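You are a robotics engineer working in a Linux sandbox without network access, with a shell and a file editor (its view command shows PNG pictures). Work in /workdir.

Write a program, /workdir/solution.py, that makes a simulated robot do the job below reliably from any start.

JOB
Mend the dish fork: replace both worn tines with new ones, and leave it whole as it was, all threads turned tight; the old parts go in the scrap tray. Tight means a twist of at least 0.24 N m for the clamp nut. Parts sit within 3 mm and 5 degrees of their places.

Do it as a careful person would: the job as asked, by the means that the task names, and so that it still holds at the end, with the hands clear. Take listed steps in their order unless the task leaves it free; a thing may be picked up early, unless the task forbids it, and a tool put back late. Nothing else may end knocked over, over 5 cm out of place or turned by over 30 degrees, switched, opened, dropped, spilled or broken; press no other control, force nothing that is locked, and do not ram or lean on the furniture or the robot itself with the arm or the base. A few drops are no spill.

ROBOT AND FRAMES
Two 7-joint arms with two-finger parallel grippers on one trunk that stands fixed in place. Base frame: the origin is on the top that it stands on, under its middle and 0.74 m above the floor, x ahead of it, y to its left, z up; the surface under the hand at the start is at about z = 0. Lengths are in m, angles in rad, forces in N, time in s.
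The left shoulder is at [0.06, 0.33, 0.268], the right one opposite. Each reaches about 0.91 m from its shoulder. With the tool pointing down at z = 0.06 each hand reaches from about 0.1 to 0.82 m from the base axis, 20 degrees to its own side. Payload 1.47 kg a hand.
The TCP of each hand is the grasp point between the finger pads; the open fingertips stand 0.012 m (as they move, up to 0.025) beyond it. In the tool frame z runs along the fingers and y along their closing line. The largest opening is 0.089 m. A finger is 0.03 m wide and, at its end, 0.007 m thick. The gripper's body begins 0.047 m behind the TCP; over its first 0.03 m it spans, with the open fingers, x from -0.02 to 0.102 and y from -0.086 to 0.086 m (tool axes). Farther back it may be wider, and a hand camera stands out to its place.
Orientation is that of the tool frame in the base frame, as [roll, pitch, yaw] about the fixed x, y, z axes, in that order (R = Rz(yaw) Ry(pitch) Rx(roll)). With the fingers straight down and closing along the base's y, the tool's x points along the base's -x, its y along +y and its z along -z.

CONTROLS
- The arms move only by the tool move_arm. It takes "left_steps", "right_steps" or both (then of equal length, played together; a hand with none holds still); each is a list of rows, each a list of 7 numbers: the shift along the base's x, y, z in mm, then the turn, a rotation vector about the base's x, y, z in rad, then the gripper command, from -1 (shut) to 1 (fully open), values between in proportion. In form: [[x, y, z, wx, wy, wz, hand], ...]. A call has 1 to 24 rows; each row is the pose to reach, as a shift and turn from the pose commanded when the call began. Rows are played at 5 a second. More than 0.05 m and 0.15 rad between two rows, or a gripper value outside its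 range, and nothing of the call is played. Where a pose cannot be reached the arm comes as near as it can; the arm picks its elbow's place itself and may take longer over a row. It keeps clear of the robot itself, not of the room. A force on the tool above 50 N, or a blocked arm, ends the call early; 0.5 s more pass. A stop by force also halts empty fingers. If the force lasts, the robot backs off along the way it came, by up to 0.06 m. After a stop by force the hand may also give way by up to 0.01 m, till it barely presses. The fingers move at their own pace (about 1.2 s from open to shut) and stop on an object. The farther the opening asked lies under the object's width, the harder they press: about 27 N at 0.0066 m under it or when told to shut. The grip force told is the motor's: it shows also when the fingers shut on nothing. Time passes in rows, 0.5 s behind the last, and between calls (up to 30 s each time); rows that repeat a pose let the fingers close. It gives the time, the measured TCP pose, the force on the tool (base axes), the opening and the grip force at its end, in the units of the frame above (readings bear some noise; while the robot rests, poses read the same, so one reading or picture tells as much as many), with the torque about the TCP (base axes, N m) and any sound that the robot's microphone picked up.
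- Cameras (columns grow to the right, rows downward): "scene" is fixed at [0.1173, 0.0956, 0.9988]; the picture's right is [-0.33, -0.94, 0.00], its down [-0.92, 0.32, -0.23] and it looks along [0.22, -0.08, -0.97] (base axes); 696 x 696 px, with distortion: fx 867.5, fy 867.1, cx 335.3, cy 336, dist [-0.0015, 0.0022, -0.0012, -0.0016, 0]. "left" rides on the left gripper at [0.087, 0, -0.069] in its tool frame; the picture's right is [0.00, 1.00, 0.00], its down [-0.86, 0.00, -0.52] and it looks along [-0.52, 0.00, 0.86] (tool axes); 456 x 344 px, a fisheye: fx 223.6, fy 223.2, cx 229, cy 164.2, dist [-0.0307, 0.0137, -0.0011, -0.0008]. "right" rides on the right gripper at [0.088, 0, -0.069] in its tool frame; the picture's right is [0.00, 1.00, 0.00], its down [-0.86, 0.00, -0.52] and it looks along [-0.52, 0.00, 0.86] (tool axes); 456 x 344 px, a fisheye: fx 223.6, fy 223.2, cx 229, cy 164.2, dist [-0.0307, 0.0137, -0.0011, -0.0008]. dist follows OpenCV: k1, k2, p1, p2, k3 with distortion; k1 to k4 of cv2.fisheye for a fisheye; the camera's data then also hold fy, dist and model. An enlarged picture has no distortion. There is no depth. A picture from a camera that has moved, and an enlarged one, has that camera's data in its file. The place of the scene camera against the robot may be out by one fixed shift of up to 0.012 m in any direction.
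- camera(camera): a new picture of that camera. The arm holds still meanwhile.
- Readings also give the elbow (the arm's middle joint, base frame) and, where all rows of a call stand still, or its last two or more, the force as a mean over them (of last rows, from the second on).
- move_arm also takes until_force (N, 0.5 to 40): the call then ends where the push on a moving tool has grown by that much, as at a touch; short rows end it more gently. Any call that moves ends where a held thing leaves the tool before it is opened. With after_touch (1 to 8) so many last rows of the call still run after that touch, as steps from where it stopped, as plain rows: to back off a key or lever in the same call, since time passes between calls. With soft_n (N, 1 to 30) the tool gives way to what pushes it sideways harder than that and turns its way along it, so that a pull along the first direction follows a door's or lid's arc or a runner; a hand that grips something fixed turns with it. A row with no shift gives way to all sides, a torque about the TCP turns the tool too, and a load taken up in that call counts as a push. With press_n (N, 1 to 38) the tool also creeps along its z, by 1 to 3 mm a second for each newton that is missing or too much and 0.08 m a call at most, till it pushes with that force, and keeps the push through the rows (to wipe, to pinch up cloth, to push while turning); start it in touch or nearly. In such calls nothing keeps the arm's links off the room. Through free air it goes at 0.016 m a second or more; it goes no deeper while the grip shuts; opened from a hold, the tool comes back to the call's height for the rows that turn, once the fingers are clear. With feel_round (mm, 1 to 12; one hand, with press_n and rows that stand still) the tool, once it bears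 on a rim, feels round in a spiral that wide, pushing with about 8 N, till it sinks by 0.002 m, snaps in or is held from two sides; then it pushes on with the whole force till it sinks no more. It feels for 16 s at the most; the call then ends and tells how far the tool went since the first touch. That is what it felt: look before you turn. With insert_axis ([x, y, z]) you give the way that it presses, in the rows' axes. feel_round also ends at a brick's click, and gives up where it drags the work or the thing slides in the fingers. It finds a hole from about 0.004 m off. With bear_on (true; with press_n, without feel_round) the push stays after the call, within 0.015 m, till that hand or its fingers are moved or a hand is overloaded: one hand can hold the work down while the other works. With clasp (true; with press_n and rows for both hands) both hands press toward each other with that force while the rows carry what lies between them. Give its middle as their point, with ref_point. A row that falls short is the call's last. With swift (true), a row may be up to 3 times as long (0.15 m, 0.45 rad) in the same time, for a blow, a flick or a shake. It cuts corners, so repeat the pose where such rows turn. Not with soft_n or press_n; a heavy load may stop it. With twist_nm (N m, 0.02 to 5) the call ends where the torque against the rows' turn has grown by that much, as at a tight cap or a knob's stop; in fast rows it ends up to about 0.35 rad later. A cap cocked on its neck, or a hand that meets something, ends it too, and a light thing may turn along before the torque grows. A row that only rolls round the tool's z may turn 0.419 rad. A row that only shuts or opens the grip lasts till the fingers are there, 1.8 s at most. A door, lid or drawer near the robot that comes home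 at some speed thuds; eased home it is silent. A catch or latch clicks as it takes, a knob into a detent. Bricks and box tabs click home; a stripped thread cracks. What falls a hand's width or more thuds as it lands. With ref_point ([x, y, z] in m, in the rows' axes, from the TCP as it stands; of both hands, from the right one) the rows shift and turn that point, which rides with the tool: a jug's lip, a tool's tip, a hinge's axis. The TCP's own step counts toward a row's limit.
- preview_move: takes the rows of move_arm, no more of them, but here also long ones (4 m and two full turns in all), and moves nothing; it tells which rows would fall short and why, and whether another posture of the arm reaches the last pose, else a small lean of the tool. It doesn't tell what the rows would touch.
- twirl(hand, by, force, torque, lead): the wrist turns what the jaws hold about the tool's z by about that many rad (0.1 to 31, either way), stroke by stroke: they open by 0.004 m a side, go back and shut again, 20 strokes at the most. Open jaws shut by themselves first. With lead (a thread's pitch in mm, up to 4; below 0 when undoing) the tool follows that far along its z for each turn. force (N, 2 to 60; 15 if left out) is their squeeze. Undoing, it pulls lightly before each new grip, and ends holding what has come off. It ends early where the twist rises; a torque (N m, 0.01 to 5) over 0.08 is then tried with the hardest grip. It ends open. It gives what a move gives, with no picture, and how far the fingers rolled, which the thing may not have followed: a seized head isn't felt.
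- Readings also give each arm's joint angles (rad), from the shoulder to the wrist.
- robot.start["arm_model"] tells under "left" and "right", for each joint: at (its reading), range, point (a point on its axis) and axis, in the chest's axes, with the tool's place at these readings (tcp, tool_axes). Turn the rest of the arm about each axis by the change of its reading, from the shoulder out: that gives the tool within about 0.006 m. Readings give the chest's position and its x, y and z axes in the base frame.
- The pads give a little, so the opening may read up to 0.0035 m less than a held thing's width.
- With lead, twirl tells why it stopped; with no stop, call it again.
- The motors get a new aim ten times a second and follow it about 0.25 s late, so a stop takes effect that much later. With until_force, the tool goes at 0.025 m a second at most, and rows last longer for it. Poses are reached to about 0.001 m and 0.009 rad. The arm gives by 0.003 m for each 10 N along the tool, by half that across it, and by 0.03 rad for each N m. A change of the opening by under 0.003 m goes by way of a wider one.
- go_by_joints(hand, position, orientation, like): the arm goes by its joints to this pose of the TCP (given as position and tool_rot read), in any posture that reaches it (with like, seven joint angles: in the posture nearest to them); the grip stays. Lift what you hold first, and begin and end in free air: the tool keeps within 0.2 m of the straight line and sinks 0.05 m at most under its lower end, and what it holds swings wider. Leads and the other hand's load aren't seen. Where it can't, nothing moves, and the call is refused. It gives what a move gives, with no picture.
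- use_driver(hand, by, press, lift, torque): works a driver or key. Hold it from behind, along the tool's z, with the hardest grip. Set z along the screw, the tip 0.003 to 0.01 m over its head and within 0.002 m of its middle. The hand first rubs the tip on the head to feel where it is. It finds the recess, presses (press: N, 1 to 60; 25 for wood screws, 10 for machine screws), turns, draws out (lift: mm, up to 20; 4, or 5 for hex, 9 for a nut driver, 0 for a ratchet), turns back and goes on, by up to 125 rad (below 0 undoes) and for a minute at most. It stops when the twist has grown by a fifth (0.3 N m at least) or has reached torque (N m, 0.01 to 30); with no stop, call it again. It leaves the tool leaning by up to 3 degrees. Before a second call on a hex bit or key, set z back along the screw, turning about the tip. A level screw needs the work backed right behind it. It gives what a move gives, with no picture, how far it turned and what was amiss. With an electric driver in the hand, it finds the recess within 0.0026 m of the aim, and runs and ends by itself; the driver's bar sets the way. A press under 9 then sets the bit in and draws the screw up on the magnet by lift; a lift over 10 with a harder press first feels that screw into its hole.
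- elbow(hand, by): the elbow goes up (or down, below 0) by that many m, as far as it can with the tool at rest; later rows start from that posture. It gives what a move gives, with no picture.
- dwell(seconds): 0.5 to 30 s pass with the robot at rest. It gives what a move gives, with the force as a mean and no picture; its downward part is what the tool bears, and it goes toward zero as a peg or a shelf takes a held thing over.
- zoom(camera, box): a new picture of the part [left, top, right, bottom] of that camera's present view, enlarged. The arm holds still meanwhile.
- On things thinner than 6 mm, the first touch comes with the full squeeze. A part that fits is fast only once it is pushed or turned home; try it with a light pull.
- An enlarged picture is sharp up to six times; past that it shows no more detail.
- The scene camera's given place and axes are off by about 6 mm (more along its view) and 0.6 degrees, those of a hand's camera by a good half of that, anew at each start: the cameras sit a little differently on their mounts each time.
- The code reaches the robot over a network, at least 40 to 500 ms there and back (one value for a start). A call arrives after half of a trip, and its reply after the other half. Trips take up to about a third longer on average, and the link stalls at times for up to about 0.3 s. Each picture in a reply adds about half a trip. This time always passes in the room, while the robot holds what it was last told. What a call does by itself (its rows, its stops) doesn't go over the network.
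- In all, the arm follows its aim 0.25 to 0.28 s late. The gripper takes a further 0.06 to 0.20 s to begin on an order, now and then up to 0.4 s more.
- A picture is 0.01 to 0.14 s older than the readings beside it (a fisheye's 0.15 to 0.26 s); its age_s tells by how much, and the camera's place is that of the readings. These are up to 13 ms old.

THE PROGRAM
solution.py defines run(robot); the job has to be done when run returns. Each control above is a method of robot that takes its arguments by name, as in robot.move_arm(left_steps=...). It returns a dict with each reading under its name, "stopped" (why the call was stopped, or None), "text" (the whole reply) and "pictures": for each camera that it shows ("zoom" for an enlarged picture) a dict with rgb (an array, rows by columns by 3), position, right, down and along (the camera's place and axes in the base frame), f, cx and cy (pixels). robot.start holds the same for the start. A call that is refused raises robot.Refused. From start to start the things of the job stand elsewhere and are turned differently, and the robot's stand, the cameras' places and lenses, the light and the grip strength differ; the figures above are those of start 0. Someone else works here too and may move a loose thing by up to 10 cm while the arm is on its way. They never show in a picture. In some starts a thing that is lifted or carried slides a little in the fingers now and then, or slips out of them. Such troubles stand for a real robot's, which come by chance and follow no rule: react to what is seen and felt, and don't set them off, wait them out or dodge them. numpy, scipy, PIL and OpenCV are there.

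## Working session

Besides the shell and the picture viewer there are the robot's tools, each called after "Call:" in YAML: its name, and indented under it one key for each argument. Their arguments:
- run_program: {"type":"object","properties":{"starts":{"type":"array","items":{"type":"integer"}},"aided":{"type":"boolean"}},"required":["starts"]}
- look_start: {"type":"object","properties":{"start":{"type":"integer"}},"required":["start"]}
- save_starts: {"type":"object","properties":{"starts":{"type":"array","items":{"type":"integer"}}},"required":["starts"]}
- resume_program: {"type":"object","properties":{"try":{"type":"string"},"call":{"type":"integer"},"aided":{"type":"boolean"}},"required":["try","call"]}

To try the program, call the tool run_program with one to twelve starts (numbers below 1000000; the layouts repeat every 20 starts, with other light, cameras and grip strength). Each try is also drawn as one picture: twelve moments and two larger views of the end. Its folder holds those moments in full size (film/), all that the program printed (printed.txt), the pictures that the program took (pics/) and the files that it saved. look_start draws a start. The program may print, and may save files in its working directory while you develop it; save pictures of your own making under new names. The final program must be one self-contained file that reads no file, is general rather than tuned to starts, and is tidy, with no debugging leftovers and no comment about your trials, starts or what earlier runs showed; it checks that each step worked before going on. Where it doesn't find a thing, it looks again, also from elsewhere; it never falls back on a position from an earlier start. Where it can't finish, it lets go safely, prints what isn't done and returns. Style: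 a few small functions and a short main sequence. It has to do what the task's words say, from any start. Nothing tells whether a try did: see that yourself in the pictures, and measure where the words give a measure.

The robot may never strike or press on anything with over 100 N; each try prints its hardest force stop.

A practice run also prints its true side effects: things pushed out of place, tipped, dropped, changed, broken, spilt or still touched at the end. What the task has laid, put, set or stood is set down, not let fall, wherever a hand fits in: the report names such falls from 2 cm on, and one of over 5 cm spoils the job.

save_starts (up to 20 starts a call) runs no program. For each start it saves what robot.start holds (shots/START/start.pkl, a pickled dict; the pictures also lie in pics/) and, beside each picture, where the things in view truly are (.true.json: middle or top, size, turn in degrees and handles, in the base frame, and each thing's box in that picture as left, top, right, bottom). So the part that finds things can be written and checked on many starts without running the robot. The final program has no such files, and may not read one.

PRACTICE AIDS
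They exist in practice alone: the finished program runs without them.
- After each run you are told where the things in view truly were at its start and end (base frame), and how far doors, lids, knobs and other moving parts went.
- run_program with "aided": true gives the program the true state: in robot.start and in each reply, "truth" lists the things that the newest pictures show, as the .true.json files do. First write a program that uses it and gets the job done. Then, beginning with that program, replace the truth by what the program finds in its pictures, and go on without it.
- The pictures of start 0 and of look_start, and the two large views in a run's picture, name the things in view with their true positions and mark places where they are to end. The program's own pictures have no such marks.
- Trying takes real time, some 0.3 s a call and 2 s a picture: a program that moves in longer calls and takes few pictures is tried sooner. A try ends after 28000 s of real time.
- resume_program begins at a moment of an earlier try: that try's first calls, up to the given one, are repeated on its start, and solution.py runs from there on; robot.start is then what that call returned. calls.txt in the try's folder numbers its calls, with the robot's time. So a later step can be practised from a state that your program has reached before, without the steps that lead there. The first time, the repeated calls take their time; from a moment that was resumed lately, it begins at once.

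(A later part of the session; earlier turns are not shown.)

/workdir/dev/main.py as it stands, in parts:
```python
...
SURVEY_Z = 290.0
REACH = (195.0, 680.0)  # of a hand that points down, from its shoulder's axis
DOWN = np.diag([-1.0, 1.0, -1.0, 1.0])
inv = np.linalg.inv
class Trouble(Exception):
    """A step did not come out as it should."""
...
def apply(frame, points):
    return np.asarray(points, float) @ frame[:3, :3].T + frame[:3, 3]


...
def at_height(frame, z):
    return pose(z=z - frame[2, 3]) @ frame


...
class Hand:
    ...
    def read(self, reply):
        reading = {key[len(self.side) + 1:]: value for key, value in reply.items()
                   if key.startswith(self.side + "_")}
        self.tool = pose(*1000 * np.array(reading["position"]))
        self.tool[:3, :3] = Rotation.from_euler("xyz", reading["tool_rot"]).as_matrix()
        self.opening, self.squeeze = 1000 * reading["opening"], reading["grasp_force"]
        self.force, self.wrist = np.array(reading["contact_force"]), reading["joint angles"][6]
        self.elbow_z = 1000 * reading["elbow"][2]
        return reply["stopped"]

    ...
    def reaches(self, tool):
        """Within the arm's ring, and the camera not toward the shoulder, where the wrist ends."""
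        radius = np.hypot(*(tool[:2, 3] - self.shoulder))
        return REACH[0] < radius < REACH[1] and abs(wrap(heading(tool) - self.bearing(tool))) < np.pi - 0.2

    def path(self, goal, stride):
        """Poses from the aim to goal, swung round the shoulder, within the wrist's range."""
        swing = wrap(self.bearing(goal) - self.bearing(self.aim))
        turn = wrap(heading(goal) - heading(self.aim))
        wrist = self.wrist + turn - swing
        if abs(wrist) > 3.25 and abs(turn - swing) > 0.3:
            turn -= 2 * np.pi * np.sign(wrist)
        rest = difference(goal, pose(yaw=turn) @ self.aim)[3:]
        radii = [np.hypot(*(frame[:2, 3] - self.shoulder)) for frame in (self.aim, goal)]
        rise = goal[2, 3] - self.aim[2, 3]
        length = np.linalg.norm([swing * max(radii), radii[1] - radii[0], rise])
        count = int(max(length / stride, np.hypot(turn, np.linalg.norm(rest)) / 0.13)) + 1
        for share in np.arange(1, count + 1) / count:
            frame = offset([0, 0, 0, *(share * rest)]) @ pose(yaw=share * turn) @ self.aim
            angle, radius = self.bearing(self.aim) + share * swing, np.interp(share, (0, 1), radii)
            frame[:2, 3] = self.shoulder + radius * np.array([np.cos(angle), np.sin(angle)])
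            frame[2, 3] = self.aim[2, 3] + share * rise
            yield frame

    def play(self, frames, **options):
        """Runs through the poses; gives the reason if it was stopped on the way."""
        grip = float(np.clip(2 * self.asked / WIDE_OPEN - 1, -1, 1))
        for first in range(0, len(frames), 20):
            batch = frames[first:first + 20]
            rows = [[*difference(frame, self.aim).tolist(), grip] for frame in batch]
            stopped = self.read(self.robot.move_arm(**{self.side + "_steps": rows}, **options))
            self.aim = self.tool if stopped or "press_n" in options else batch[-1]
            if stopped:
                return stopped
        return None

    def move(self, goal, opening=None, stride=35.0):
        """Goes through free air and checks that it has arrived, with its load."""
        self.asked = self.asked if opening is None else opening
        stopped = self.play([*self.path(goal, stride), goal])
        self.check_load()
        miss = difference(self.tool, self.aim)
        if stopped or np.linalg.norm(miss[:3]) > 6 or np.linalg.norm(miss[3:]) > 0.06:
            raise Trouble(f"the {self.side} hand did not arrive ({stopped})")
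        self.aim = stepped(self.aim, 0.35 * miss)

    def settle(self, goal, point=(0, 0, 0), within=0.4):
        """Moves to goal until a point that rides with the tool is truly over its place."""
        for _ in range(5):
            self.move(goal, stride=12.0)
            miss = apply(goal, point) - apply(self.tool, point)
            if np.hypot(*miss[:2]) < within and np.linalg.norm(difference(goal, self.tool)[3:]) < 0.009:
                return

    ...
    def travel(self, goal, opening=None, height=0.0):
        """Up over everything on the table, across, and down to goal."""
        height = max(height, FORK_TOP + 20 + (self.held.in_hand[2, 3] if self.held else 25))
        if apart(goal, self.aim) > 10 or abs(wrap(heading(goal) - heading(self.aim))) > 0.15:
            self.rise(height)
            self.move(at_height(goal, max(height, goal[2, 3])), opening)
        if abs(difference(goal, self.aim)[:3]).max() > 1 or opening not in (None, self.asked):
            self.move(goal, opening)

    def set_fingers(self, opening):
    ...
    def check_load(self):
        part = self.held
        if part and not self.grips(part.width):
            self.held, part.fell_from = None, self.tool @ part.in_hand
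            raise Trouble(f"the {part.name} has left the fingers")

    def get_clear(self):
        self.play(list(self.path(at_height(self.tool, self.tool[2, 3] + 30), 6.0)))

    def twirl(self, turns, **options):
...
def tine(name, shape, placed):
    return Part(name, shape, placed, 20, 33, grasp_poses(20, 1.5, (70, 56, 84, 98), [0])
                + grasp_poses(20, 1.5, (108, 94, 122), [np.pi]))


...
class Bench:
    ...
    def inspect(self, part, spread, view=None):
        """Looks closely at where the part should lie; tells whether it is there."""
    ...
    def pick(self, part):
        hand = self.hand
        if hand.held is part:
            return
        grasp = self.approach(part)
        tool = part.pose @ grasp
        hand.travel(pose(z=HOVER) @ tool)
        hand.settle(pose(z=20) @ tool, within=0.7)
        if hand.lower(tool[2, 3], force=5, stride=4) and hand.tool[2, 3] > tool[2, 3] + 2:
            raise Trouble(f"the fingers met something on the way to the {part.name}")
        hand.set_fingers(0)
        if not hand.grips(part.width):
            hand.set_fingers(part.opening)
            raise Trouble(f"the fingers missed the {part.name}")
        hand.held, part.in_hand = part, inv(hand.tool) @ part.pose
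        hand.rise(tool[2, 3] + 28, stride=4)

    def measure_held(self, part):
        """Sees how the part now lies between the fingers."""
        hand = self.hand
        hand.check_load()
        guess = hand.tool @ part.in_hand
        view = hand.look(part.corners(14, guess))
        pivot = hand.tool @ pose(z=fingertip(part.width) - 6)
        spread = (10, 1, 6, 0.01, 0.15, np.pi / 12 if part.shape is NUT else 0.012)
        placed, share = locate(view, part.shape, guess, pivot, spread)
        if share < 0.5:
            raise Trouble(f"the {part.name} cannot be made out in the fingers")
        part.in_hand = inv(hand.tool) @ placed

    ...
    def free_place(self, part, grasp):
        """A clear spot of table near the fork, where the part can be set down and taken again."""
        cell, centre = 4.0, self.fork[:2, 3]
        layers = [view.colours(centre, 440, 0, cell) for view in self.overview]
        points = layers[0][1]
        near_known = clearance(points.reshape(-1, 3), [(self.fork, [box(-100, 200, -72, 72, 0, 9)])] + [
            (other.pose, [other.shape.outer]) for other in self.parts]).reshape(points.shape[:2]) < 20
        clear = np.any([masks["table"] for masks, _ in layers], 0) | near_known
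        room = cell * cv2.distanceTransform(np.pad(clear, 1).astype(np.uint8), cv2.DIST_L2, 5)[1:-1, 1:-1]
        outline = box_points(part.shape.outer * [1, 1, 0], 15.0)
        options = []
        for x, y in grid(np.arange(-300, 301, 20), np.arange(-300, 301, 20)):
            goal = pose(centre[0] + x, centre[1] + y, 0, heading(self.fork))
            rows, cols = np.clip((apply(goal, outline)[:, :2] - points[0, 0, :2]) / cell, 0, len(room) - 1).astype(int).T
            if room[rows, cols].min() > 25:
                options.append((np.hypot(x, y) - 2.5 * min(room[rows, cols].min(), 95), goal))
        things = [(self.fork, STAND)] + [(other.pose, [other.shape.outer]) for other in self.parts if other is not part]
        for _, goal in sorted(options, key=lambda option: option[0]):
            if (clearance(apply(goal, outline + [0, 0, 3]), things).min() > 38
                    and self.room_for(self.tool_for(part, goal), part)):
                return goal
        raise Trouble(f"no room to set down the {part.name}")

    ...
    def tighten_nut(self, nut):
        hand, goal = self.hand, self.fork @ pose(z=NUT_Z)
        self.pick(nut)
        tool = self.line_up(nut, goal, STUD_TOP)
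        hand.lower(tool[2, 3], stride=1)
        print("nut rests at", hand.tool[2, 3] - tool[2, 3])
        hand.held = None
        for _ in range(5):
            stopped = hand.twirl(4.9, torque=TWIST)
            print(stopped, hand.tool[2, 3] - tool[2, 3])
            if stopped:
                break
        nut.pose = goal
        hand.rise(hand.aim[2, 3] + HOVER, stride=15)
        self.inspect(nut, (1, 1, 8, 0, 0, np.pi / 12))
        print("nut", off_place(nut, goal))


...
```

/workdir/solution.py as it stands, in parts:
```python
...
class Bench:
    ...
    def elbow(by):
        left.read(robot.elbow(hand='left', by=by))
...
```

```bash
cd /workdir; cat runs/013_start0/log.txt | sed -E 's/ o [0-9.]+ g .* Tz [-0-9.]+//' | cut -c1-330
```

```text
    #1 4s move r [ 249.8 -549.8  349.2] rot -0.001 0.000 -3.141 q [1.0, -1.4, -0.7, 2.1, -0.8, 2.2, -2.9] ez 0.36  
    #2 8s move l [296.6 -99.6 190.7] rot -0.002 0.005 -1.571 q [1.6, 0.1, -0.6, 2.0, 0.1, 1.0, -0.6] ez 0.55  
    #3 11s move l [ 329.1 -100.4  215. ] rot -0.002 0.002 0.000 q [1.8, 0.2, -0.8, 1.9, 0.2, 1.1, 0.9] ez 0.55  
    #4 15s move l [295.5 100.2 289.2] rot -0.002 0.002 1.567 q [1.4, -0.6, -0.5, 2.3, -0.3, 1.4, 2.6] ez 0.53  
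    #5 18s move l [ 295.8 -100.9  139. ] rot 0.004 0.000 0.000 q [1.8, 0.2, -0.8, 2.1, 0.2, 0.9, 0.9] ez 0.55  
    #6 20s move l [ 136.7 -139.3  139.9] rot 0.002 -0.002 -0.002 q [2.0, 0.2, -0.6, 2.2, 0.1, 0.9, 1.3] ez 0.55  
    #7 23s move l [ 296.4 -100.   140. ] rot 0.002 -0.002 -1.300 q [1.7, 0.2, -0.6, 2.1, 0.2, 0.9, -0.3] ez 0.54  
    #8 26s move l [176.5 120.3 140.6] rot 0.004 -0.002 -1.569 q [1.5, -0.8, -0.5, 2.9, -0.4, 1.0, -0.2] ez 0.50  
    #9 28s move l [321.8 -40.9 140.5] rot 0.002 0.000 -1.567 q [1.7, 0.1, -0.8, 2.2, 0.1, 0.8, -0.7] ez 0.55  
    #10 32s move l [389.8 240.2 139.7] rot -0.006 -0.002 0.002 q [1.1, -0.5, -0.8, 2.6, -0.4, 0.9, 0.6] ez 0.55  
    #11 35s move l [269.3 -39.7 140.2] rot -0.000 0.005 -1.571 q [1.8, -0.0, -0.8, 2.3, -0.0, 0.8, -0.5] ez 0.56  
    #12 39s move l [389.8 280.4 139.7] rot 0.000 -0.004 0.000 q [1.0, -0.5, -0.9, 2.6, -0.5, 0.9, 0.5] ez 0.54  
    #13 42s move l [380.   29.4 140. ] rot 0.004 -0.002 -1.571 q [1.8, 0.0, -1.1, 2.3, 0.0, 0.8, -0.8] ez 0.56  
    #14 44s move l [322.2 -30.6 140.4] rot -0.004 0.002 -1.569 q [1.9, 0.1, -1.0, 2.3, 0.1, 0.8, -0.7] ez 0.56  
    #15 46s move l [176.4 119.3 139.4] rot -0.002 0.000 -1.569 q [1.6, -0.9, -0.6, 2.9, -0.5, 1.1, -0.1] ez 0.49  
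    #16 48s elbo l [176.  119.3 139. ] rot -0.004 0.000 -1.569 q [1.3, -0.8, -0.2, 2.9, -0.2, 1.0, -0.4] ez 0.52 {'by': 0.3} ['left hand out of reach, approached as far as the arm can: row 1']
    #17 49s elbo l [176.  119.3 139.1] rot -0.004 0.000 -1.569 q [1.3, -0.8, -0.2, 2.9, -0.2, 1.0, -0.4] ez 0.52 {'by': 0.3} ['left hand out of reach, approached as far as the arm can: row 1']
    #18 51s move l [296.2 -99.7 189.7] rot 0.002 0.002 -1.571 q [1.3, 0.1, -0.2, 2.0, 0.0, 1.0, -0.5] ez 0.55  
    #19 55s move l [329.9 -99.8 215.6] rot -0.000 0.002 0.000 q [1.3, 0.1, -0.3, 1.9, 0.0, 1.1, 1.0] ez 0.55  
    #20 58s move l [296.6 100.4 290.4] rot 0.001 0.000 1.570 q [1.1, -0.5, -0.3, 2.3, -0.2, 1.3, 2.5] ez 0.55  
    #21 62s move l [ 295.1 -100.5  140.1] rot -0.001 -0.005 0.000 q [1.5, 0.2, -0.4, 2.1, 0.1, 0.9, 1.0] ez 0.55  
    #22 64s move l [ 136.5 -139.7  140.2] rot 0.003 0.000 0.002 q [1.6, 0.1, -0.2, 2.2, 0.0, 0.9, 1.4] ez 0.55  
    #23 67s move l [296.  -99.7 140.1] rot 0.001 0.000 -1.299 q [1.3, 0.2, -0.2, 2.1, 0.0, 0.9, -0.3] ez 0.55  
    #24 70s move l [176.7 120.9 138.9] rot 0.001 -0.002 -1.569 q [1.3, -0.8, -0.2, 2.9, -0.2, 1.0, -0.3] ez 0.51  
    #25 72s move l [322.9 -40.5 140.7] rot -0.002 0.000 -1.569 q [1.3, 0.1, -0.4, 2.2, 0.0, 0.8, -0.6] ez 0.56  
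    #26 76s move l [389.1 239.9 140. ] rot -0.006 -0.002 -0.002 q [0.8, -0.4, -0.6, 2.6, -0.3, 0.8, 0.5] ez 0.56  
    #27 79s move l [269.4 -40.  140.5] rot 0.001 0.000 -1.572 q [1.3, -0.0, -0.3, 2.3, -0.0, 0.8, -0.5] ez 0.56  
    #28 82s move l [390.2 280.2 139.5] rot -0.004 0.000 0.002 q [0.8, -0.4, -0.6, 2.6, -0.3, 0.9, 0.4] ez 0.55  
    #29 86s move l [380.2  29.7 140.2] rot 0.004 0.002 -1.574 q [1.2, 0.0, -0.5, 2.3, 0.0, 0.8, -0.8] ez 0.56  
    #30 88s move l [321.9 -31.  140. ] rot 0.004 0.002 -1.572 q [1.3, 0.0, -0.4, 2.3, 0.0, 0.8, -0.6] ez 0.56  
    #31 90s move l [176.3 119.9 140.7] rot 0.004 0.002 -1.572 q [1.3, -0.8, -0.3, 2.9, -0.2, 1.0, -0.3] ez 0.51  
    #32 91s elbo l [176.6 119.6 140.8] rot 0.004 0.002 -1.572 q [1.2, -0.8, -0.1, 2.9, -0.1, 1.0, -0.4] ez 0.52 {'by': 0.3} ['left hand out of reach, approached as far as the arm can: row 1']
    #33 92s elbo l [176.5 119.6 140.9] rot 0.004 0.002 -1.572 q [1.2, -0.8, -0.1, 2.9, -0.1, 1.0, -0.4] ez 0.52 {'by': 0.3} ['left hand out of reach, approached as far as the arm can: row 1']
    #34 94s move l [120.7 110.8 140.5] rot 0.002 -0.003 -1.171 q [1.2, -0.8, 0.1, 3.0, 0.1, 1.0, 0.1] ez 0.50  
    #35 95s elbo l [120.8 110.8 140.5] rot 0.002 -0.002 -1.173 q [1.2, -0.8, 0.1, 3.0, 0.1, 1.0, 0.1] ez 0.50 {'by': 0.3} ['left hand out of reach, approached as far as the arm can: row 1']
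    #36 97s move l [120.3 110.3  60.7] rot 0.002 -0.002 -1.173 q [1.2, -0.5, 0.1, 3.1, 0.1, 0.6, 0.0] ez 0.54  
    preview every row is in reach
every row is in reach
    #38 99s move l [121.  110.4 199. ] rot -0.002 0.002 -1.166 q [1.2, -0.9, 0.1, 2.8, 0.1, 1.2, 0.0] ez 0.49  
    #40 101s go_b l [119.9 109.6 199.9] rot 0.002 0.000 -1.169 q [0.0, -1.6, 0.8, 2.7, 0.9, 1.8, -0.8] ez 0.31 {'position': [0.12035, 0.11014, 0.19965], 'orientation': [3.1416, 0, -1.17], 'like': [1.299849476456476, -0.6, 0, 0.6, 0, 1.2, 0]} 
    #41 105s move l [296.8 -98.3 140.2] rot 0.004 0.002 -1.571 q [0.6, 0.2, 0.5, 2.1, -0.1, 0.9, -0.4] ez 0.55  
    #42 109s move l [389.1 240.9 140. ] rot -0.007 -0.003 -0.003 q [0.1, -0.3, 0.1, 2.6, 0.1, 0.8, 0.2] ez 0.56  
    #43 112s move l [321.6 -30.5 139.9] rot -0.002 0.004 -1.574 q [0.5, 0.0, 0.4, 2.3, -0.0, 0.8, -0.6] ez 0.56  
    #44 115s move l [120.5 109.5 200. ] rot 0.002 0.000 -1.171 q [0.8, -1.0, 0.4, 2.8, 0.4, 1.3, -0.2] ez 0.47  
    #45 116s go_b l [119.7 109.4 200. ] rot 0.002 0.000 -1.171 q [0.0, -1.6, 0.8, 2.7, 0.9, 1.8, -0.8] ez 0.30 {'position': [0.120175, 0.109825, 0.2], 'orientation': [3.1416, 0, -1.17], 'like': [-1.299849476456476, -0.6, 0, 0.6, 0, 1.2, 0]} 
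    #46 120s move l [296.9 -99.3 139. ] rot -0.004 0.000 -1.567 q [0.6, 0.2, 0.5, 2.1, -0.1, 0.9, -0.4] ez 0.54  
    #47 124s move l [390.1 240.3 140. ] rot -0.002 0.003 -0.002 q [0.1, -0.3, 0.1, 2.6, 0.1, 0.8, 0.2] ez 0.56  
    #48 127s move l [321.5 -30.7 140. ] rot 0.000 0.000 -1.569 q [0.5, 0.0, 0.4, 2.3, -0.0, 0.8, -0.6] ez 0.56  
    #49 130s move l [119.9 109.6 200.7] rot 0.000 -0.005 -1.171 q [0.8, -1.0, 0.4, 2.8, 0.4, 1.3, -0.2] ez 0.47  
END sim 130 real 114
```

```bash
cd /workdir; python - <<'EOF'
s=open('dev/main.py').read()
def rep(a,b):
    global s
    assert s.count(a)==1,(s.count(a),a)
    s=s.replace(a,b)
rep('REACH = (195.0, 680.0)  # of a hand that points down, from its shoulder\'s axis\n','WRIST_REACH = (142.0, 600.0)  # from the shoulder\n')
rep('''        self.force, self.wrist = np.array(reading["contact_force"]), reading["joint angles"][6]
        self.elbow_z = 1000 * reading["elbow"][2]
''','''        self.joints = reading["joint angles"]
''')
rep("wrist = self.wrist + turn - swing","wrist = self.joints[6] + turn - swing")
rep('''        radius = np.hypot(*(tool[:2, 3] - self.shoulder))
        return REACH[0] < radius < REACH[1] and abs(''','''        x, y, z = apply(tool, (0, 0, -247))
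        span = np.hypot(np.hypot(*([x, y] - self.shoulder)) - 76, z - 268)
        return WRIST_REACH[0] < span < WRIST_REACH[1] and abs(''')
rep('''            raise Trouble(f"the {self.side} hand did not arrive ({stopped})")''','''            self.aim = self.tool
            raise Trouble(f"the {self.side} hand did not arrive ({stopped})")''')
rep('''            self.move(at_height(goal, max(height, goal[2, 3])), opening)
''','''            self.move(at_height(goal, max(height, goal[2, 3])), opening)
            if abs(self.joints[1]) > 0.15 and abs(self.joints[2]) > 0.45:
                self.read(self.robot.elbow(hand=self.side, by=0.3))
''')
rep('''        self.play(list(self.path(at_height(self.tool, self.tool[2, 3] + 30), 6.0)))
''','''        self.play(list(self.path(at_height(self.aim, self.aim[2, 3] + 30), 6.0)))
''')
rep('''        if hand.held is part:
            return
''','''        hand.check_load()
        if hand.held is part:
            return
''')
rep("(108, 94, 122)","(108, 94, 122, 136, 150)")
rep("            if room[rows, cols].min() > 25:","            if room[rows, cols].min() > 25 and np.hypot(*(goal[:2, 3] - self.hand.shoulder)) > 275:")
rep("self.inspect(nut, (1, 1, 8, 0, 0, np.pi / 12))","self.inspect(nut, (0, 0, 9, 0, 0, np.pi / 12))")
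rep('''    def settle(self, goal, point=(0, 0, 0), within=0.4):''','''    def settle(self, goal, point=(0, 0, 0), within=0.5):''')
open('dev/main.py','w').write(s)
EOF
cat dev/main.py dev/hooks.py > solution.py; python -c "import solution"
cat > dev/sum.sh <<'EOF'
#!/bin/bash
for d in $(ls -dv /workdir/runs/$1_*); do echo "== $(basename $d) $(grep -h MOUNT $d/log.txt | cut -c1-110)"; grep -hE "TROUBLE|END|thud|crack|^(new|clamp|hood|nut|the twist)|Error|^search|^find|^right" $d/log.txt | sed -E 's/ rot .* ez [0-9.]+//; s/np.float64//g; s/([0-9]\.[0-9]{2})[0-9]+/\1/g' | cut -c1-${2:-120} | tr '\n' '|' ; echo; done
EOF
chmod +x dev/sum.sh
```

```text
(no output)
```

Call:
run_program:
  starts: [1,2,3,4,5,6,7,9,10,14,16,17]

```text
start 1: the program ran to its end; ended at 674 s after 322 calls; force stops 0; side effects: df hood is still touched; picture: runs/014_start1/film.png
truly, at the start (base frame, m): new tine middle [0.381, 0.01, 0.009], turned -70.0 degrees; new tine middle [0.463, 0.004, 0.009], turned -91.0 degrees; fork hood middle [0.296, -0.1, 0.065], turned -90.0 degrees; worn tine middle [0.27, -0.011, 0.053], turned -90.0 degrees; worn tine middle [0.322, -0.011, 0.053], turned -90.0 degrees; scrap tray top [0.303, 0.266, 0.004], turned -103.0 degrees; scrap tray middle [0.303, 0.266, 0.015], turned -103.0 degrees; leaflet middle [0.619, 0.011, 0.133], turned -90.0 degrees
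truly, at the end (base frame, m): new tine middle [0.271, -0.011, 0.053], turned -90.0 degrees; new tine middle [0.322, -0.012, 0.053], turned -90.0 degrees; clamp plate middle [0.297, -0.1, 0.062], turned -89.0 degrees; fork hood middle [0.298, -0.1, 0.073], turned -90.0 degrees; worn tine middle [0.299, 0.246, 0.013], turned -13.0 degrees; worn tine middle [0.306, 0.286, 0.013], turned -13.0 degrees; scrap tray top [0.303, 0.266, 0.004], turned -103.0 degrees; number tag middle [0.271, -0.56, 0.024], turned 0.0 degrees; leaflet middle [0.619, 0.011, 0.133], turned -90.0 degrees; tag holder middle [0.271, -0.56, 0.01], turned -90.0 degrees; thumb nut middle [0.356, -0.51, 0.009], turned 90.0 degrees; tag reader middle [0.356, -0.575, 0.008], turned -86.0 degrees; stop pin middle [0.361, -0.45, 0.011], turned 90.0 degrees; scrap tray middle [0.303, 0.266, 0.015], turned -103.0 degrees; stop pin middle [0.416, -0.45, 0.011], turned 90.0 degrees; thumb nut middle [0.416, -0.51, 0.009], turned 90.0 degrees

start 2: the program ran to its end; ended at 742 s after 297 calls; force stops 0; side effects: df hood is still touched; picture: runs/014_start2/film.png
truly, at the start (base frame, m): new tine middle [0.294, 0.126, 0.009], turned -15.0 degrees; new tine middle [0.469, 0.073, 0.009], turned 100.0 degrees; fork hood middle [0.296, -0.1, 0.065], turned -90.0 degrees; worn tine middle [0.27, -0.011, 0.053], turned -90.0 degrees; worn tine middle [0.322, -0.011, 0.053], turned -90.0 degrees; scrap tray top [0.402, 0.289, 0.004], turned -83.0 degrees; scrap tray middle [0.402, 0.289, 0.015], turned -83.0 degrees; leaflet middle [0.623, -0.05, 0.133], turned -90.0 degrees; stop pin middle [0.361, -0.45, 0.011], turned 90.0 degrees; stop pin middle [0.416, -0.45, 0.011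], turned 90.0 degrees; yellow lane button middle [0.271, 0.554, 0.024], turned -90.0 degrees
truly, at the end (base frame, m): new tine middle [0.27, -0.012, 0.053], turned -90.0 degrees; new tine middle [0.322, -0.012, 0.053], turned -90.0 degrees; clamp plate middle [0.297, -0.101, 0.062], turned -90.0 degrees; fork hood middle [0.298, -0.101, 0.073], turned -90.0 degrees; worn tine middle [0.4, 0.308, 0.013], turned 6.0 degrees; worn tine middle [0.407, 0.268, 0.013], turned 6.0 degrees; leaflet middle [0.623, -0.05, 0.133], turned -90.0 degrees; number tag middle [0.271, -0.56, 0.024], turned 0.0 degrees; tag holder middle [0.271, -0.56, 0.01], turned -90.0 degrees; thumb nut middle [0.356, -0.51, 0.009], turned 90.0 degrees; tag reader middle [0.356, -0.575, 0.008], turned -86.0 degrees; stop pin middle [0.361, -0.45, 0.011], turned 90.0 degrees; thumb nut middle [0.416, -0.51, 0.009], turned 90.0 degrees; stop pin middle [0.416, -0.45, 0.011], turned 90.0 degrees; stop bar middle [0.441, -0.6, 0.006], turned -2.0 degrees; lane frame middle [0.301, -0.812, 0.033], turned -90.0 degrees

start 3: the program ran to its end; ended at 413 s after 140 calls; force stops 0; side effects: none; picture: runs/014_start3/film.png
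truly, at the start (base frame, m): new tine middle [0.369, 0.033, 0.009], turned -88.0 degrees; new tine middle [0.434, 0.057, 0.009], turned -89.0 degrees; fork hood middle [0.296, -0.1, 0.065], turned -90.0 degrees; worn tine middle [0.27, -0.011, 0.053], turned -90.0 degrees; worn tine middle [0.322, -0.011, 0.053], turned -90.0 degrees; scrap tray top [0.327, 0.318, 0.004], turned -77.0 degrees; leaflet middle [0.588, -0.07, 0.133], turned -90.0 degrees; scrap tray middle [0.327, 0.318, 0.015], turned -77.0 degrees
truly, at the end (base frame, m): new tine middle [0.369, 0.033, 0.009], turned -88.0 degrees; new tine middle [0.434, 0.057, 0.009], turned -89.0 degrees; clamp plate middle [0.275, 0.14, 0.005], turned -90.0 degrees; clamp nut middle [0.177, -0.041, 0.009], turned 92.0 degrees; fork hood middle [0.137, -0.14, 0.028], turned -90.0 degrees; worn tine middle [0.309, -0.028, 0.062], turned -109.0 degrees; worn tine middle [0.332, 0.3, 0.013], turned 13.0 degrees; scrap tray top [0.327, 0.318, 0.004], turned -77.0 degrees; number tag middle [0.271, -0.56, 0.024], turned 0.0 degrees; tag holder middle [0.271, -0.56, 0.01], turned -90.0 degrees; thumb nut middle [0.356, -0.51, 0.009], turned 90.0 degrees; tag reader middle [0.356, -0.575, 0.008], turned -86.0 degrees; stop pin middle [0.361, -0.45, 0.011], turned 90.0 degrees; thumb nut middle [0.416, -0.51, 0.009], turned 90.0 degrees; stop pin middle [0.416, -0.45, 0.011], turned 90.0 degrees; stop bar middle [0.441, -0.6, 0.006], turned -2.0 degrees

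start 4: the program ran to its end; ended at 682 s after 307 calls; force stops 0; side effects: df hood is still touched; picture: runs/014_start4/film.png
truly, at the start (base frame, m): new tine middle [0.376, 0.225, 0.009], turned -97.0 degrees; new tine middle [0.449, 0.039, 0.009], turned -86.0 degrees; fork hood middle [0.296, 0.1, 0.065], turned -90.0 degrees; worn tine middle [0.27, 0.189, 0.053], turned -90.0 degrees; worn tine middle [0.322, 0.189, 0.053], turned -90.0 degrees; scrap tray top [0.253, 0.506, 0.004], turned -71.0 degrees; scrap tray middle [0.253, 0.506, 0.015], turned -71.0 degrees; leaflet middle [0.616, 0.184, 0.133], turned -89.0 degrees; yellow lane button middle [0.271, 0.754, 0.024], turned -90.0 degrees; red lane button middle [0.221, 0.754, 0.024], turned -90.0 degrees; blue lane button middle [0.321, 0.806, 0.024], turned -90.0 degrees; button holder middle [0.246, 0.78, 0.012], turned -90.0 degrees; white lane button middle [0.271, 0.806, 0.024], turned -90.0 degrees; black lane button middle [0.171, 0.754, 0.024], turned -90.0 degrees; orange lane button middle [0.221, 0.806, 0.024], turned -90.0 degrees; stop pin middle [0.416, -0.25, 0.011], turned 90.0 degrees
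truly, at the end (base frame, m): new tine middle [0.272, 0.189, 0.053], turned -91.0 degrees; new tine middle [0.322, 0.189, 0.053], turned -90.0 degrees; clamp plate middle [0.296, 0.099, 0.062], turned -90.0 degrees; fork hood middle [0.298, 0.1, 0.073], turned -90.0 degrees; worn tine middle [0.244, 0.525, 0.013], turned 19.0 degrees; worn tine middle [0.258, 0.486, 0.013], turned 19.0 degrees; scrap tray top [0.253, 0.506, 0.004], turned -71.0 degrees; leaflet middle [0.616, 0.184, 0.133], turned -89.0 degrees; lane frame middle [0.301, -0.612, 0.033], turned -90.0 degrees; stop pin middle [0.361, -0.25, 0.011], turned 90.0 degrees; number tag middle [0.271, -0.36, 0.024], turned 0.0 degrees; stop pin middle [0.416, -0.25, 0.011], turned 90.0 degrees; guide rail middle [0.416, -0.62, 0.007], turned -91.0 degrees; tag holder middle [0.271, -0.36, 0.01], turned -90.0 degrees; tag reader middle [0.356, -0.375, 0.008], turned -86.0 degrees; guide rail middle [0.461, -0.62, 0.007], turned -89.0 degrees

start 5: the program ran to its end; ended at 305 s after 167 calls; force stops 0; side effects: none; picture: runs/014_start5/film.png
truly, at the start (base frame, m): new tine middle [0.397, 0.176, 0.009], turned -88.0 degrees; new tine middle [0.458, 0.253, 0.009], turned 95.0 degrees; fork hood middle [0.296, 0.1, 0.065], turned -90.0 degrees; worn tine middle [0.27, 0.189, 0.053], turned -90.0 degrees; worn tine middle [0.322, 0.189, 0.053], turned -90.0 degrees; scrap tray top [0.263, 0.464, 0.004], turned -77.0 degrees; leaflet middle [0.604, 0.143, 0.133], turned -91.0 degrees; scrap tray middle [0.263, 0.464, 0.015], turned -77.0 degrees; stop pin middle [0.416, -0.25, 0.011], turned 90.0 degrees; stop pin middle [0.361, -0.25, 0.011], turned 90.0 degrees
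truly, at the end (base frame, m): new tine middle [0.397, 0.176, 0.009], turned -88.0 degrees; new tine middle [0.458, 0.253, 0.009], turned 95.0 degrees; clamp plate middle [0.296, 0.1, 0.062], turned -90.0 degrees; clamp nut middle [0.296, 0.1, 0.076], turned -90.0 degrees; fork hood middle [0.258, -0.154, 0.028], turned 88.0 degrees; worn tine middle [0.27, 0.189, 0.053], turned -90.0 degrees; worn tine middle [0.322, 0.189, 0.053], turned -90.0 degrees; scrap tray top [0.263, 0.464, 0.004], turned -77.0 degrees; number tag middle [0.271, -0.36, 0.024], turned 0.0 degrees; stop pin middle [0.361, -0.25, 0.011], turned 90.0 degrees; tag holder middle [0.271, -0.36, 0.01], turned -90.0 degrees; thumb nut middle [0.356, -0.31, 0.009], turned 90.0 degrees; stop pin middle [0.416, -0.25, 0.011], turned 90.0 degrees; tag reader middle [0.356, -0.375, 0.008], turned -86.0 degrees; thumb nut middle [0.416, -0.31, 0.009], turned 90.0 degrees; lane frame middle [0.301, -0.612, 0.033], turned -90.0 degrees

start 6: the program ran to its end; ended at 437 s after 157 calls; force stops 0; side effects: none; picture: runs/014_start6/film.png
truly, at the start (base frame, m): new tine middle [0.367, 0.022, 0.009], turned -82.0 degrees; new tine middle [0.458, 0.048, 0.009], turned 109.0 degrees; fork hood middle [0.296, -0.1, 0.065], turned -90.0 degrees; worn tine middle [0.27, -0.011, 0.053], turned -90.0 degrees; worn tine middle [0.322, -0.011, 0.053], turned -90.0 degrees; scrap tray top [0.333, 0.254, 0.004], turned -97.0 degrees; scrap tray middle [0.333, 0.254, 0.015], turned -97.0 degrees; leaflet middle [0.625, -0.03, 0.133], turned -90.0 degrees; yellow lane button middle [0.271, 0.554, 0.024], turned -90.0 degrees
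truly, at the end (base frame, m): new tine middle [0.367, 0.022, 0.009], turned -82.0 degrees; new tine middle [0.458, 0.048, 0.009], turned 109.0 degrees; clamp plate middle [0.436, -0.22, 0.005], turned -90.0 degrees; clamp nut middle [0.176, -0.042, 0.009], turned 92.0 degrees; fork hood middle [0.138, -0.14, 0.028], turned -90.0 degrees; worn tine middle [0.329, 0.234, 0.013], turned -7.0 degrees; worn tine middle [0.334, 0.275, 0.013], turned -7.0 degrees; scrap tray top [0.333, 0.254, 0.004], turned -97.0 degrees; leaflet middle [0.625, -0.03, 0.133], turned -90.0 degrees; number tag middle [0.271, -0.56, 0.024], turned 0.0 degrees; tag holder middle [0.271, -0.56, 0.01], turned -90.0 degrees; scrap tray middle [0.333, 0.254, 0.015], turned -97.0 degrees; thumb nut middle [0.356, -0.51, 0.009], turned 90.0 degrees; tag reader middle [0.356, -0.575, 0.008], turned -86.0 degrees; stop pin middle [0.361, -0.45, 0.011], turned 90.0 degrees; thumb nut middle [0.416, -0.51, 0.009], turned 90.0 degrees

start 7: the program ran to its end; ended at 10 s after 6 calls; force stops 0; side effects: none; picture: runs/014_start7/film.png
truly, at the start (base frame, m): new tine middle [0.446, 0.153, 0.009], turned -96.0 degrees; new tine middle [0.161, 0.037, 0.009], turned -75.0 degrees; fork hood middle [0.296, 0.0, 0.065], turned -90.0 degrees; worn tine middle [0.27, 0.089, 0.053], turned -90.0 degrees; worn tine middle [0.322, 0.089, 0.053], turned -90.0 degrees; scrap tray top [0.268, 0.397, 0.004], turned -103.0 degrees; stop pin middle [0.416, -0.35, 0.011], turned 90.0 degrees; stop pin middle [0.361, -0.35, 0.011], turned 90.0 degrees; thumb nut middle [0.416, -0.41, 0.009], turned 90.0 degrees; thumb nut middle [0.356, -0.41, 0.009], turned 90.0 degrees; tag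 reader middle [0.356, -0.475, 0.008], turned -86.0 degrees; scrap tray middle [0.268, 0.397, 0.015], turned -103.0 degrees; stop bar middle [0.441, -0.5, 0.006], turned -2.0 degrees; number tag middle [0.271, -0.46, 0.024], turned 0.0 degrees; tag holder middle [0.271, -0.46, 0.01], turned -90.0 degrees; leaflet middle [0.62, 0.129, 0.133], turned -91.0 degrees
truly, at the end (base frame, m): new tine middle [0.446, 0.153, 0.009], turned -96.0 degrees; new tine middle [0.161, 0.037, 0.009], turned -75.0 degrees; fork hood middle [0.296, 0.0, 0.065], turned -90.0 degrees; worn tine middle [0.27, 0.089, 0.053], turned -90.0 degrees; worn tine middle [0.322, 0.089, 0.053], turned -90.0 degrees; scrap tray top [0.268, 0.397, 0.004], turned -103.0 degrees; thumb nut middle [0.416, -0.41, 0.009], turned 90.0 degrees; stop pin middle [0.416, -0.35, 0.011], turned 90.0 degrees; thumb nut middle [0.356, -0.41, 0.009], turned 90.0 degrees; stop pin middle [0.361, -0.35, 0.011], turned 90.0 degrees; scrap tray middle [0.268, 0.397, 0.015], turned -103.0 degrees; tag reader middle [0.356, -0.475, 0.008], turned -86.0 degrees; number tag middle [0.271, -0.46, 0.024], turned 0.0 degrees; stop bar middle [0.441, -0.5, 0.006], turned -2.0 degrees; tag holder middle [0.271, -0.46, 0.01], turned -90.0 degrees; leaflet middle [0.62, 0.129, 0.133], turned -91.0 degrees

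start 9: the program ran to its end; ended at 622 s after 271 calls; force stops 0; side effects: df hood is still touched; picture: runs/014_start9/film.png
truly, at the start (base frame, m): new tine middle [0.159, 0.061, 0.009], turned -125.0 degrees; new tine middle [0.29, 0.201, 0.009], turned 0.0 degrees; fork hood middle [0.296, -0.05, 0.065], turned -90.0 degrees; worn tine middle [0.27, 0.039, 0.053], turned -90.0 degrees; worn tine middle [0.322, 0.039, 0.053], turned -90.0 degrees; scrap tray top [0.28, 0.351, 0.004], turned -112.0 degrees; stop pin middle [0.416, -0.4, 0.011], turned 90.0 degrees; scrap tray middle [0.28, 0.351, 0.015], turned -112.0 degrees; stop pin middle [0.361, -0.4, 0.011], turned 90.0 degrees; thumb nut middle [0.416, -0.46, 0.009], turned 90.0 degrees; thumb nut middle [0.356, -0.46, 0.009], turned 90.0 degrees; tag reader middle [0.356, -0.525, 0.008], turned -86.0 degrees; number tag middle [0.271, -0.51, 0.024], turned 0.0 degrees; stop bar middle [0.441, -0.55, 0.006], turned -2.0 degrees; tag holder middle [0.271, -0.51, 0.01], turned -90.0 degrees; yellow lane button middle [0.271, 0.604, 0.024], turned -90.0 degrees
truly, at the end (base frame, m): new tine middle [0.27, 0.04, 0.053], turned -90.0 degrees; new tine middle [0.322, 0.039, 0.053], turned -90.0 degrees; clamp plate middle [0.297, -0.051, 0.062], turned -90.0 degrees; fork hood middle [0.296, -0.05, 0.073], turned -89.0 degrees; worn tine middle [0.271, 0.334, 0.013], turned -22.0 degrees; worn tine middle [0.286, 0.371, 0.013], turned -22.0 degrees; scrap tray top [0.28, 0.351, 0.004], turned -112.0 degrees; leaflet middle [0.625, 0.02, 0.133], turned -90.0 degrees; number tag middle [0.271, -0.51, 0.024], turned 0.0 degrees; tag holder middle [0.271, -0.51, 0.01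], turned -90.0 degrees; tag reader middle [0.356, -0.525, 0.008], turned -86.0 degrees; stop pin middle [0.361, -0.4, 0.011], turned 90.0 degrees; thumb nut middle [0.356, -0.46, 0.009], turned 90.0 degrees; stop pin middle [0.416, -0.4, 0.011], turned 90.0 degrees; lane frame middle [0.301, -0.762, 0.033], turned -90.0 degrees; thumb nut middle [0.416, -0.46, 0.009], turned 90.0 degrees

start 10: the program ran to its end; ended at 763 s after 263 calls; force stops 0; side effects: none; picture: runs/014_start10/film.png
truly, at the start (base frame, m): new tine middle [0.136, 0.047, 0.009], turned 77.0 degrees; new tine middle [0.424, 0.031, 0.009], turned -75.0 degrees; fork hood middle [0.296, -0.1, 0.065], turned -90.0 degrees; worn tine middle [0.27, -0.011, 0.053], turned -90.0 degrees; worn tine middle [0.322, -0.011, 0.053], turned -90.0 degrees; scrap tray top [0.305, 0.257, 0.004], turned -85.0 degrees; scrap tray middle [0.305, 0.257, 0.015], turned -85.0 degrees; leaflet middle [0.603, -0.048, 0.133], turned -89.0 degrees
truly, at the end (base frame, m): new tine middle [0.27, -0.012, 0.053], turned -90.0 degrees; new tine middle [0.321, -0.01, 0.053], turned -90.0 degrees; fork hood middle [0.296, -0.1, 0.065], turned -90.0 degrees; worn tine middle [0.304, 0.276, 0.013], turned 5.0 degrees; worn tine middle [0.304, 0.236, 0.013], turned 5.0 degrees; scrap tray top [0.305, 0.257, 0.004], turned -85.0 degrees; number tag middle [0.271, -0.56, 0.024], turned 0.0 degrees; tag holder middle [0.271, -0.56, 0.01], turned -90.0 degrees; thumb nut middle [0.356, -0.51, 0.009], turned 90.0 degrees; tag reader middle [0.356, -0.575, 0.008], turned -86.0 degrees; leaflet middle [0.603, -0.048, 0.133], turned -89.0 degrees; stop pin middle [0.361, -0.45, 0.011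], turned 90.0 degrees; thumb nut middle [0.416, -0.51, 0.009], turned 90.0 degrees; stop pin middle [0.416, -0.45, 0.011], turned 90.0 degrees; stop bar middle [0.441, -0.6, 0.006], turned -2.0 degrees; lane frame middle [0.301, -0.812, 0.033], turned -90.0 degrees

start 14: the program ran to its end; ended at 792 s after 257 calls; force stops 0; side effects: none; picture: runs/014_start14/film.png
truly, at the start (base frame, m): new tine middle [0.108, 0.14, 0.009], turned 113.0 degrees; new tine middle [0.419, 0.138, 0.009], turned -59.0 degrees; fork hood middle [0.296, 0.1, 0.065], turned -90.0 degrees; worn tine middle [0.27, 0.189, 0.053], turned -90.0 degrees; worn tine middle [0.322, 0.189, 0.053], turned -90.0 degrees; scrap tray top [0.341, 0.516, 0.004], turned -106.0 degrees; leaflet middle [0.617, 0.177, 0.133], turned -90.0 degrees; scrap tray middle [0.341, 0.516, 0.015], turned -106.0 degrees; stop pin middle [0.416, -0.25, 0.011], turned 90.0 degrees; stop pin middle [0.361, -0.25, 0.011], turned 90.0 degrees
truly, at the end (base frame, m): new tine middle [0.27, 0.189, 0.053], turned -90.0 degrees; new tine middle [0.321, 0.189, 0.053], turned -89.0 degrees; fork hood middle [0.296, 0.1, 0.065], turned -90.0 degrees; worn tine middle [0.334, 0.496, 0.013], turned -16.0 degrees; worn tine middle [0.347, 0.534, 0.013], turned -16.0 degrees; scrap tray top [0.341, 0.516, 0.004], turned -106.0 degrees; lane frame middle [0.301, -0.612, 0.033], turned -90.0 degrees; number tag middle [0.271, -0.36, 0.024], turned 0.0 degrees; leaflet middle [0.617, 0.177, 0.133], turned -90.0 degrees; guide rail middle [0.416, -0.62, 0.007], turned -91.0 degrees; tag holder middle [0.271, -0.36, 0.01], turned -90.0 degrees; tag reader middle [0.356, -0.375, 0.008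], turned -86.0 degrees; guide rail middle [0.461, -0.62, 0.007], turned -89.0 degrees; stop bar middle [0.441, -0.4, 0.006], turned -2.0 degrees; thumb nut middle [0.356, -0.31, 0.009], turned 90.0 degrees; thumb nut middle [0.416, -0.31, 0.009], turned 90.0 degrees

start 16: the program ran to its end; ended at 721 s after 287 calls; force stops 0; side effects: df hood is still touched; picture: runs/014_start16/film.png
truly, at the start (base frame, m): new tine middle [0.376, 0.162, 0.009], turned -84.0 degrees; new tine middle [0.465, 0.152, 0.009], turned -86.0 degrees; fork hood middle [0.296, 0.1, 0.065], turned -90.0 degrees; worn tine middle [0.27, 0.189, 0.053], turned -90.0 degrees; worn tine middle [0.322, 0.189, 0.053], turned -90.0 degrees; scrap tray top [0.264, 0.488, 0.004], turned -75.0 degrees; leaflet middle [0.597, 0.152, 0.133], turned -91.0 degrees; scrap tray middle [0.264, 0.488, 0.015], turned -75.0 degrees; stop pin middle [0.416, -0.25, 0.011], turned 90.0 degrees; stop pin middle [0.361, -0.25, 0.011], turned 90.0 degrees
truly, at the end (base frame, m): new tine middle [0.271, 0.189, 0.053], turned -90.0 degrees; new tine middle [0.321, 0.189, 0.053], turned -90.0 degrees; clamp plate middle [0.296, 0.1, 0.062], turned -90.0 degrees; fork hood middle [0.298, 0.098, 0.074], turned -90.0 degrees; worn tine middle [0.259, 0.506, 0.013], turned 15.0 degrees; worn tine middle [0.27, 0.467, 0.013], turned 16.0 degrees; scrap tray top [0.264, 0.488, 0.004], turned -75.0 degrees; leaflet middle [0.597, 0.152, 0.133], turned -91.0 degrees; lane frame middle [0.301, -0.612, 0.033], turned -90.0 degrees; stop pin middle [0.361, -0.25, 0.011], turned 90.0 degrees; number tag middle [0.271, -0.36, 0.024], turned 0.0 degrees; stop pin middle [0.416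, -0.25, 0.011], turned 90.0 degrees; guide rail middle [0.416, -0.62, 0.007], turned -91.0 degrees; tag holder middle [0.271, -0.36, 0.01], turned -90.0 degrees; tag reader middle [0.356, -0.375, 0.008], turned -86.0 degrees; scrap tray middle [0.264, 0.488, 0.015], turned -75.0 degrees

start 17: the program ran to its end; ended at 751 s after 235 calls; force stops 0; side effects: none; picture: runs/014_start17/film.png
truly, at the start (base frame, m): new tine middle [0.403, 0.301, 0.009], turned 93.0 degrees; new tine middle [0.479, 0.335, 0.009], turned 95.0 degrees; fork hood middle [0.296, 0.2, 0.065], turned -90.0 degrees; worn tine middle [0.27, 0.289, 0.053], turned -90.0 degrees; worn tine middle [0.322, 0.289, 0.053], turned -90.0 degrees; scrap tray top [0.237, 0.507, 0.004], turned -91.0 degrees; leaflet middle [0.616, 0.291, 0.133], turned -91.0 degrees; scrap tray middle [0.237, 0.507, 0.015], turned -91.0 degrees; stop pin middle [0.416, -0.15, 0.011], turned 90.0 degrees; stop pin middle [0.361, -0.15, 0.011], turned 90.0 degrees; thumb nut middle [0.416, -0.21, 0.009], turned 90.0 degrees; thumb nut middle [0.356, -0.21, 0.009], turned 90.0 degrees
truly, at the end (base frame, m): new tine middle [0.27, 0.29, 0.053], turned -90.0 degrees; new tine middle [0.322, 0.289, 0.053], turned -90.0 degrees; fork hood middle [0.296, 0.2, 0.065], turned -90.0 degrees; worn tine middle [0.238, 0.487, 0.013], turned -1.0 degrees; worn tine middle [0.235, 0.528, 0.013], turned -1.0 degrees; scrap tray top [0.237, 0.507, 0.004], turned -91.0 degrees; lane frame middle [0.301, -0.512, 0.033], turned -90.0 degrees; guide rail middle [0.416, -0.52, 0.007], turned -91.0 degrees; leaflet middle [0.616, 0.291, 0.133], turned -91.0 degrees; lane roller middle [0.366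, -0.744, 0.024], turned -90.0 degrees; guide rail middle [0.461, -0.52, 0.007], turned -89.0 degrees; lane roller middle [0.366, -0.786, 0.024], turned -90.0 degrees; scrap tray middle [0.237, 0.507, 0.015], turned -91.0 degrees; number tag middle [0.271, -0.26, 0.024], turned 0.0 degrees; lane roller middle [0.366, -0.828, 0.024], turned -90.0 degrees; tag holder middle [0.271, -0.26, 0.01], turned -90.0 degrees
```

```bash
cd /workdir; dev/sum.sh 014
```

```text
== 014_start1   MOUNT [ 2.4   3.43  2.79  1.78 -3.09 -0.73] fork (296.2,-99.1,0.0 yaw 90.0 tilt 0.0) 0.63
TROUBLE the new tine stopped 17 mm short of its place|new tine 1.40 0.04|new tine 2.52 0.98|TROUBLE the new tine sits 2.5 mm out of place|new tine 1.33 0.15|clamp plate 1.77 0.03|nut rests at 10.35|nut ((0.0), (0.0))|TROUBLE the hood stopped 4 mm short of its place|TROUBLE the hood stopped 8 mm short of its place|TROUBLE the hood stopped 7 mm short of its place|TROUBLE the hood stopped 7 mm short of its place|TROUBLE the hood stopped 8 mm short of its place|TROUBLE the hood stopped 7 mm short of its place|END sim 673 real 1141|
== 014_start2   MOUNT [-2.16 -2.52  2.67  1.58  0.3   0.12] fork (295.7,-99.7,0.0 yaw 90.1 tilt 0.0) 0.62
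TROUBLE the new tine has left the fingers|new tine 0.22 0.04|new tine 1.37 0.21|TROUBLE the clamp plate stopped 23 mm short of its place|clamp plate 0.21 0.24|nut rests at 13.05|nut ((0.0), (0.0))|TROUBLE the hood stopped 8 mm short of its place|TROUBLE the hood stopped 10 mm short of its place|TROUBLE the hood stopped 7 mm short of its place|TROUBLE the hood stopped 6 mm short of its place|TROUBLE the hood stopped 7 mm short of its place|TROUBLE the hood stopped 6 mm short of its place|END sim 741 real 1191|
== 014_start3   MOUNT [ 2.21 -0.69 -4.82  1.44  5.44 -1.84] fork (296.0,-100.3,0.0 yaw 90.1 tilt 0.0) 0.63
TROUBLE the worn tine has left the fingers|search worn tine [sim 393 real 666]|TROUBLE no room to grasp the worn tine|TROUBLE no room to grasp the worn tine|TROUBLE no room to grasp the worn tine|TROUBLE no room to grasp the worn tine|TROUBLE no room to grasp the worn tine|END sim 412 real 721|
== 014_start4   MOUNT [ 2.38  3.05 -2.48  0.06  0.86 -6.82] fork (296.2,101.1,0.0 yaw 90.1 tilt 0.0) 0.63
search scrap tray [sim 346 real 551]|TROUBLE the scrap tray has been moved|new tine 0.52 0.03|    #176 464s move l [320.4 172.2 140.1]  ['heard: thud', 'stopped in row 7 (left hand): the held thing left the tool; t|TROUBLE the new tine has left the fingers|search new tine [sim 469 real 772]|new tine 1.19 0.12|clamp plate 0.60 0.09|nut rests at 12.73|nut ((0.0), (0.0))|TROUBLE the hood stopped 7 mm short of its place|TROUBLE the hood stopped 13 mm short of its place|TROUBLE the hood stopped 7 mm short of its place|TROUBLE the hood stopped 7 mm short of its place|TROUBLE the hood stopped 8 mm short of its place|TROUBLE the hood stopped 7 mm short of its place|END sim 682 real 1133|
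== 014_start5   MOUNT [ 3.07  4.23 -4.31 -1.12 -3.88 -1.09] fork (295.9,100.0,0.0 yaw 90.0 tilt 0.0) 0.64
    #34 87s move l [ 256.1 -181.6  167.9]  ['heard: thud']|TROUBLE the hood has left the fingers|search hood [sim 92 real 126]|search hood [sim 104 real 139]|TROUBLE the fingers missed the hood|search hood [sim 133 real 177]|TROUBLE the fingers missed the hood|search hood [sim 159 real 214]|search hood [sim 171 real 231]|search hood [sim 182 real 245]|search hood [sim 193 real 259]|search hood [sim 204 real 273]|search hood [sim 214 real 286]|TROUBLE the hood could not be pinned down|TROUBLE the fingers missed the hood|search hood [sim 243 real 332]|search hood [sim 254 real 356]|search hood [sim 264 real 378]|search hood [sim 275 real 391]|search hood [sim 286 real 413]|search hood [sim 298 real 435]|TROUBLE the hood could not be pinned down|END sim 303 real 450|
== 014_start6   MOUNT [-0.75 -2.66 -1.35  0.71  3.49  4.11] fork (296.6,-100.4,0.0 yaw 90.1 tilt 0.0) 0.59
TROUBLE no room to grasp the new tine|TROUBLE no room to grasp the new tine|TROUBLE no room to grasp the new tine|TROUBLE no room to grasp the new tine|TROUBLE no room to grasp the new tine|TROUBLE no room to grasp the new tine|END sim 436 real 747|
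== 014_start7 
TROUBLE the right hand did not arrive (None)|END sim 9 real 19|
== 014_start9   MOUNT [ 0.78 -3.78 -2.54 -0.85  2.6  -3.2 ] fork (296.4,-49.9,0.0 yaw 90.3 tilt 0.0) 0.58
new tine 0.65 0.27|new tine 0.61 0.02|clamp plate 0.52 0.15|nut rests at 13.95|nut ((0.0), (0.0))|TROUBLE the hood stopped 37 mm short of its place|TROUBLE the hood stopped 7 mm short of its place|TROUBLE the hood stopped 8 mm short of its place|TROUBLE the hood stopped 8 mm short of its place|TROUBLE the hood stopped 8 mm short of its place|TROUBLE the hood stopped 8 mm short of its place|END sim 622 real 1099|
== 014_start10   MOUNT [ 0.31  0.18  0.5  -4.46  5.89 -1.09] fork (296.9,-100.0,0.0 yaw 90.1 tilt 0.0) 0.59
TROUBLE the worn tine has left the fingers|new tine 0.45 0.02|new tine 0.68 0.04|clamp plate 0.41 0.03|nut rests at 13.88|the twist at the wrist rose to the torque asked for 6.18|nut ((1.41), (0.09))|TROUBLE the hood stopped 5 mm short of its place|hood 1.12 0.49|END sim 763 real 1133|
== 014_start14   MOUNT [  0.91   0.45   8.43  -5.4  -10.52  -2.03] fork (295.5,100.1,0.0 yaw 90.2 tilt 0.0) 0.59
new tine 1.19 0.50|new tine 1.57 0.04|clamp plate 0.44 0.20|nut rests at 12.73|the twist at the wrist rose to the torque asked for 5.83|nut ((1.17), (0.17))|hood 0.58 0.21|END sim 791 real 1177|
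== 014_start16   MOUNT [-2.07  1.55  0.9   2.48 -4.41 -4.62] fork (296.1,100.7,0.0 yaw 90.1 tilt 0.0) 0.62
new tine 0.80 0.11|new tine 0.48 0.11|clamp plate 0.14 0.03|nut rests at 11.20|nut ((0.0), (0.0))|TROUBLE the hood stopped 10 mm short of its place|TROUBLE the hood stopped 9 mm short of its place|TROUBLE the hood stopped 9 mm short of its place|TROUBLE the hood stopped 9 mm short of its place|TROUBLE the hood stopped 9 mm short of its place|TROUBLE the hood stopped 9 mm short of its place|END sim 720 real 1126|
== 014_start17   MOUNT [2.35 4.13 8.65 1.85 0.31 5.67] fork (295.0,200.0,0.0 yaw 90.0 tilt 0.0) 0.59
new tine 0.21 0.08|new tine 0.28 0.11|clamp plate 0.19 0.07|nut rests at 13.37|the twist at the wrist rose to the torque asked for 5.67|nut ((1.58), (0.23))|hood 0.92 0.20|END sim 751 real 1131|
```

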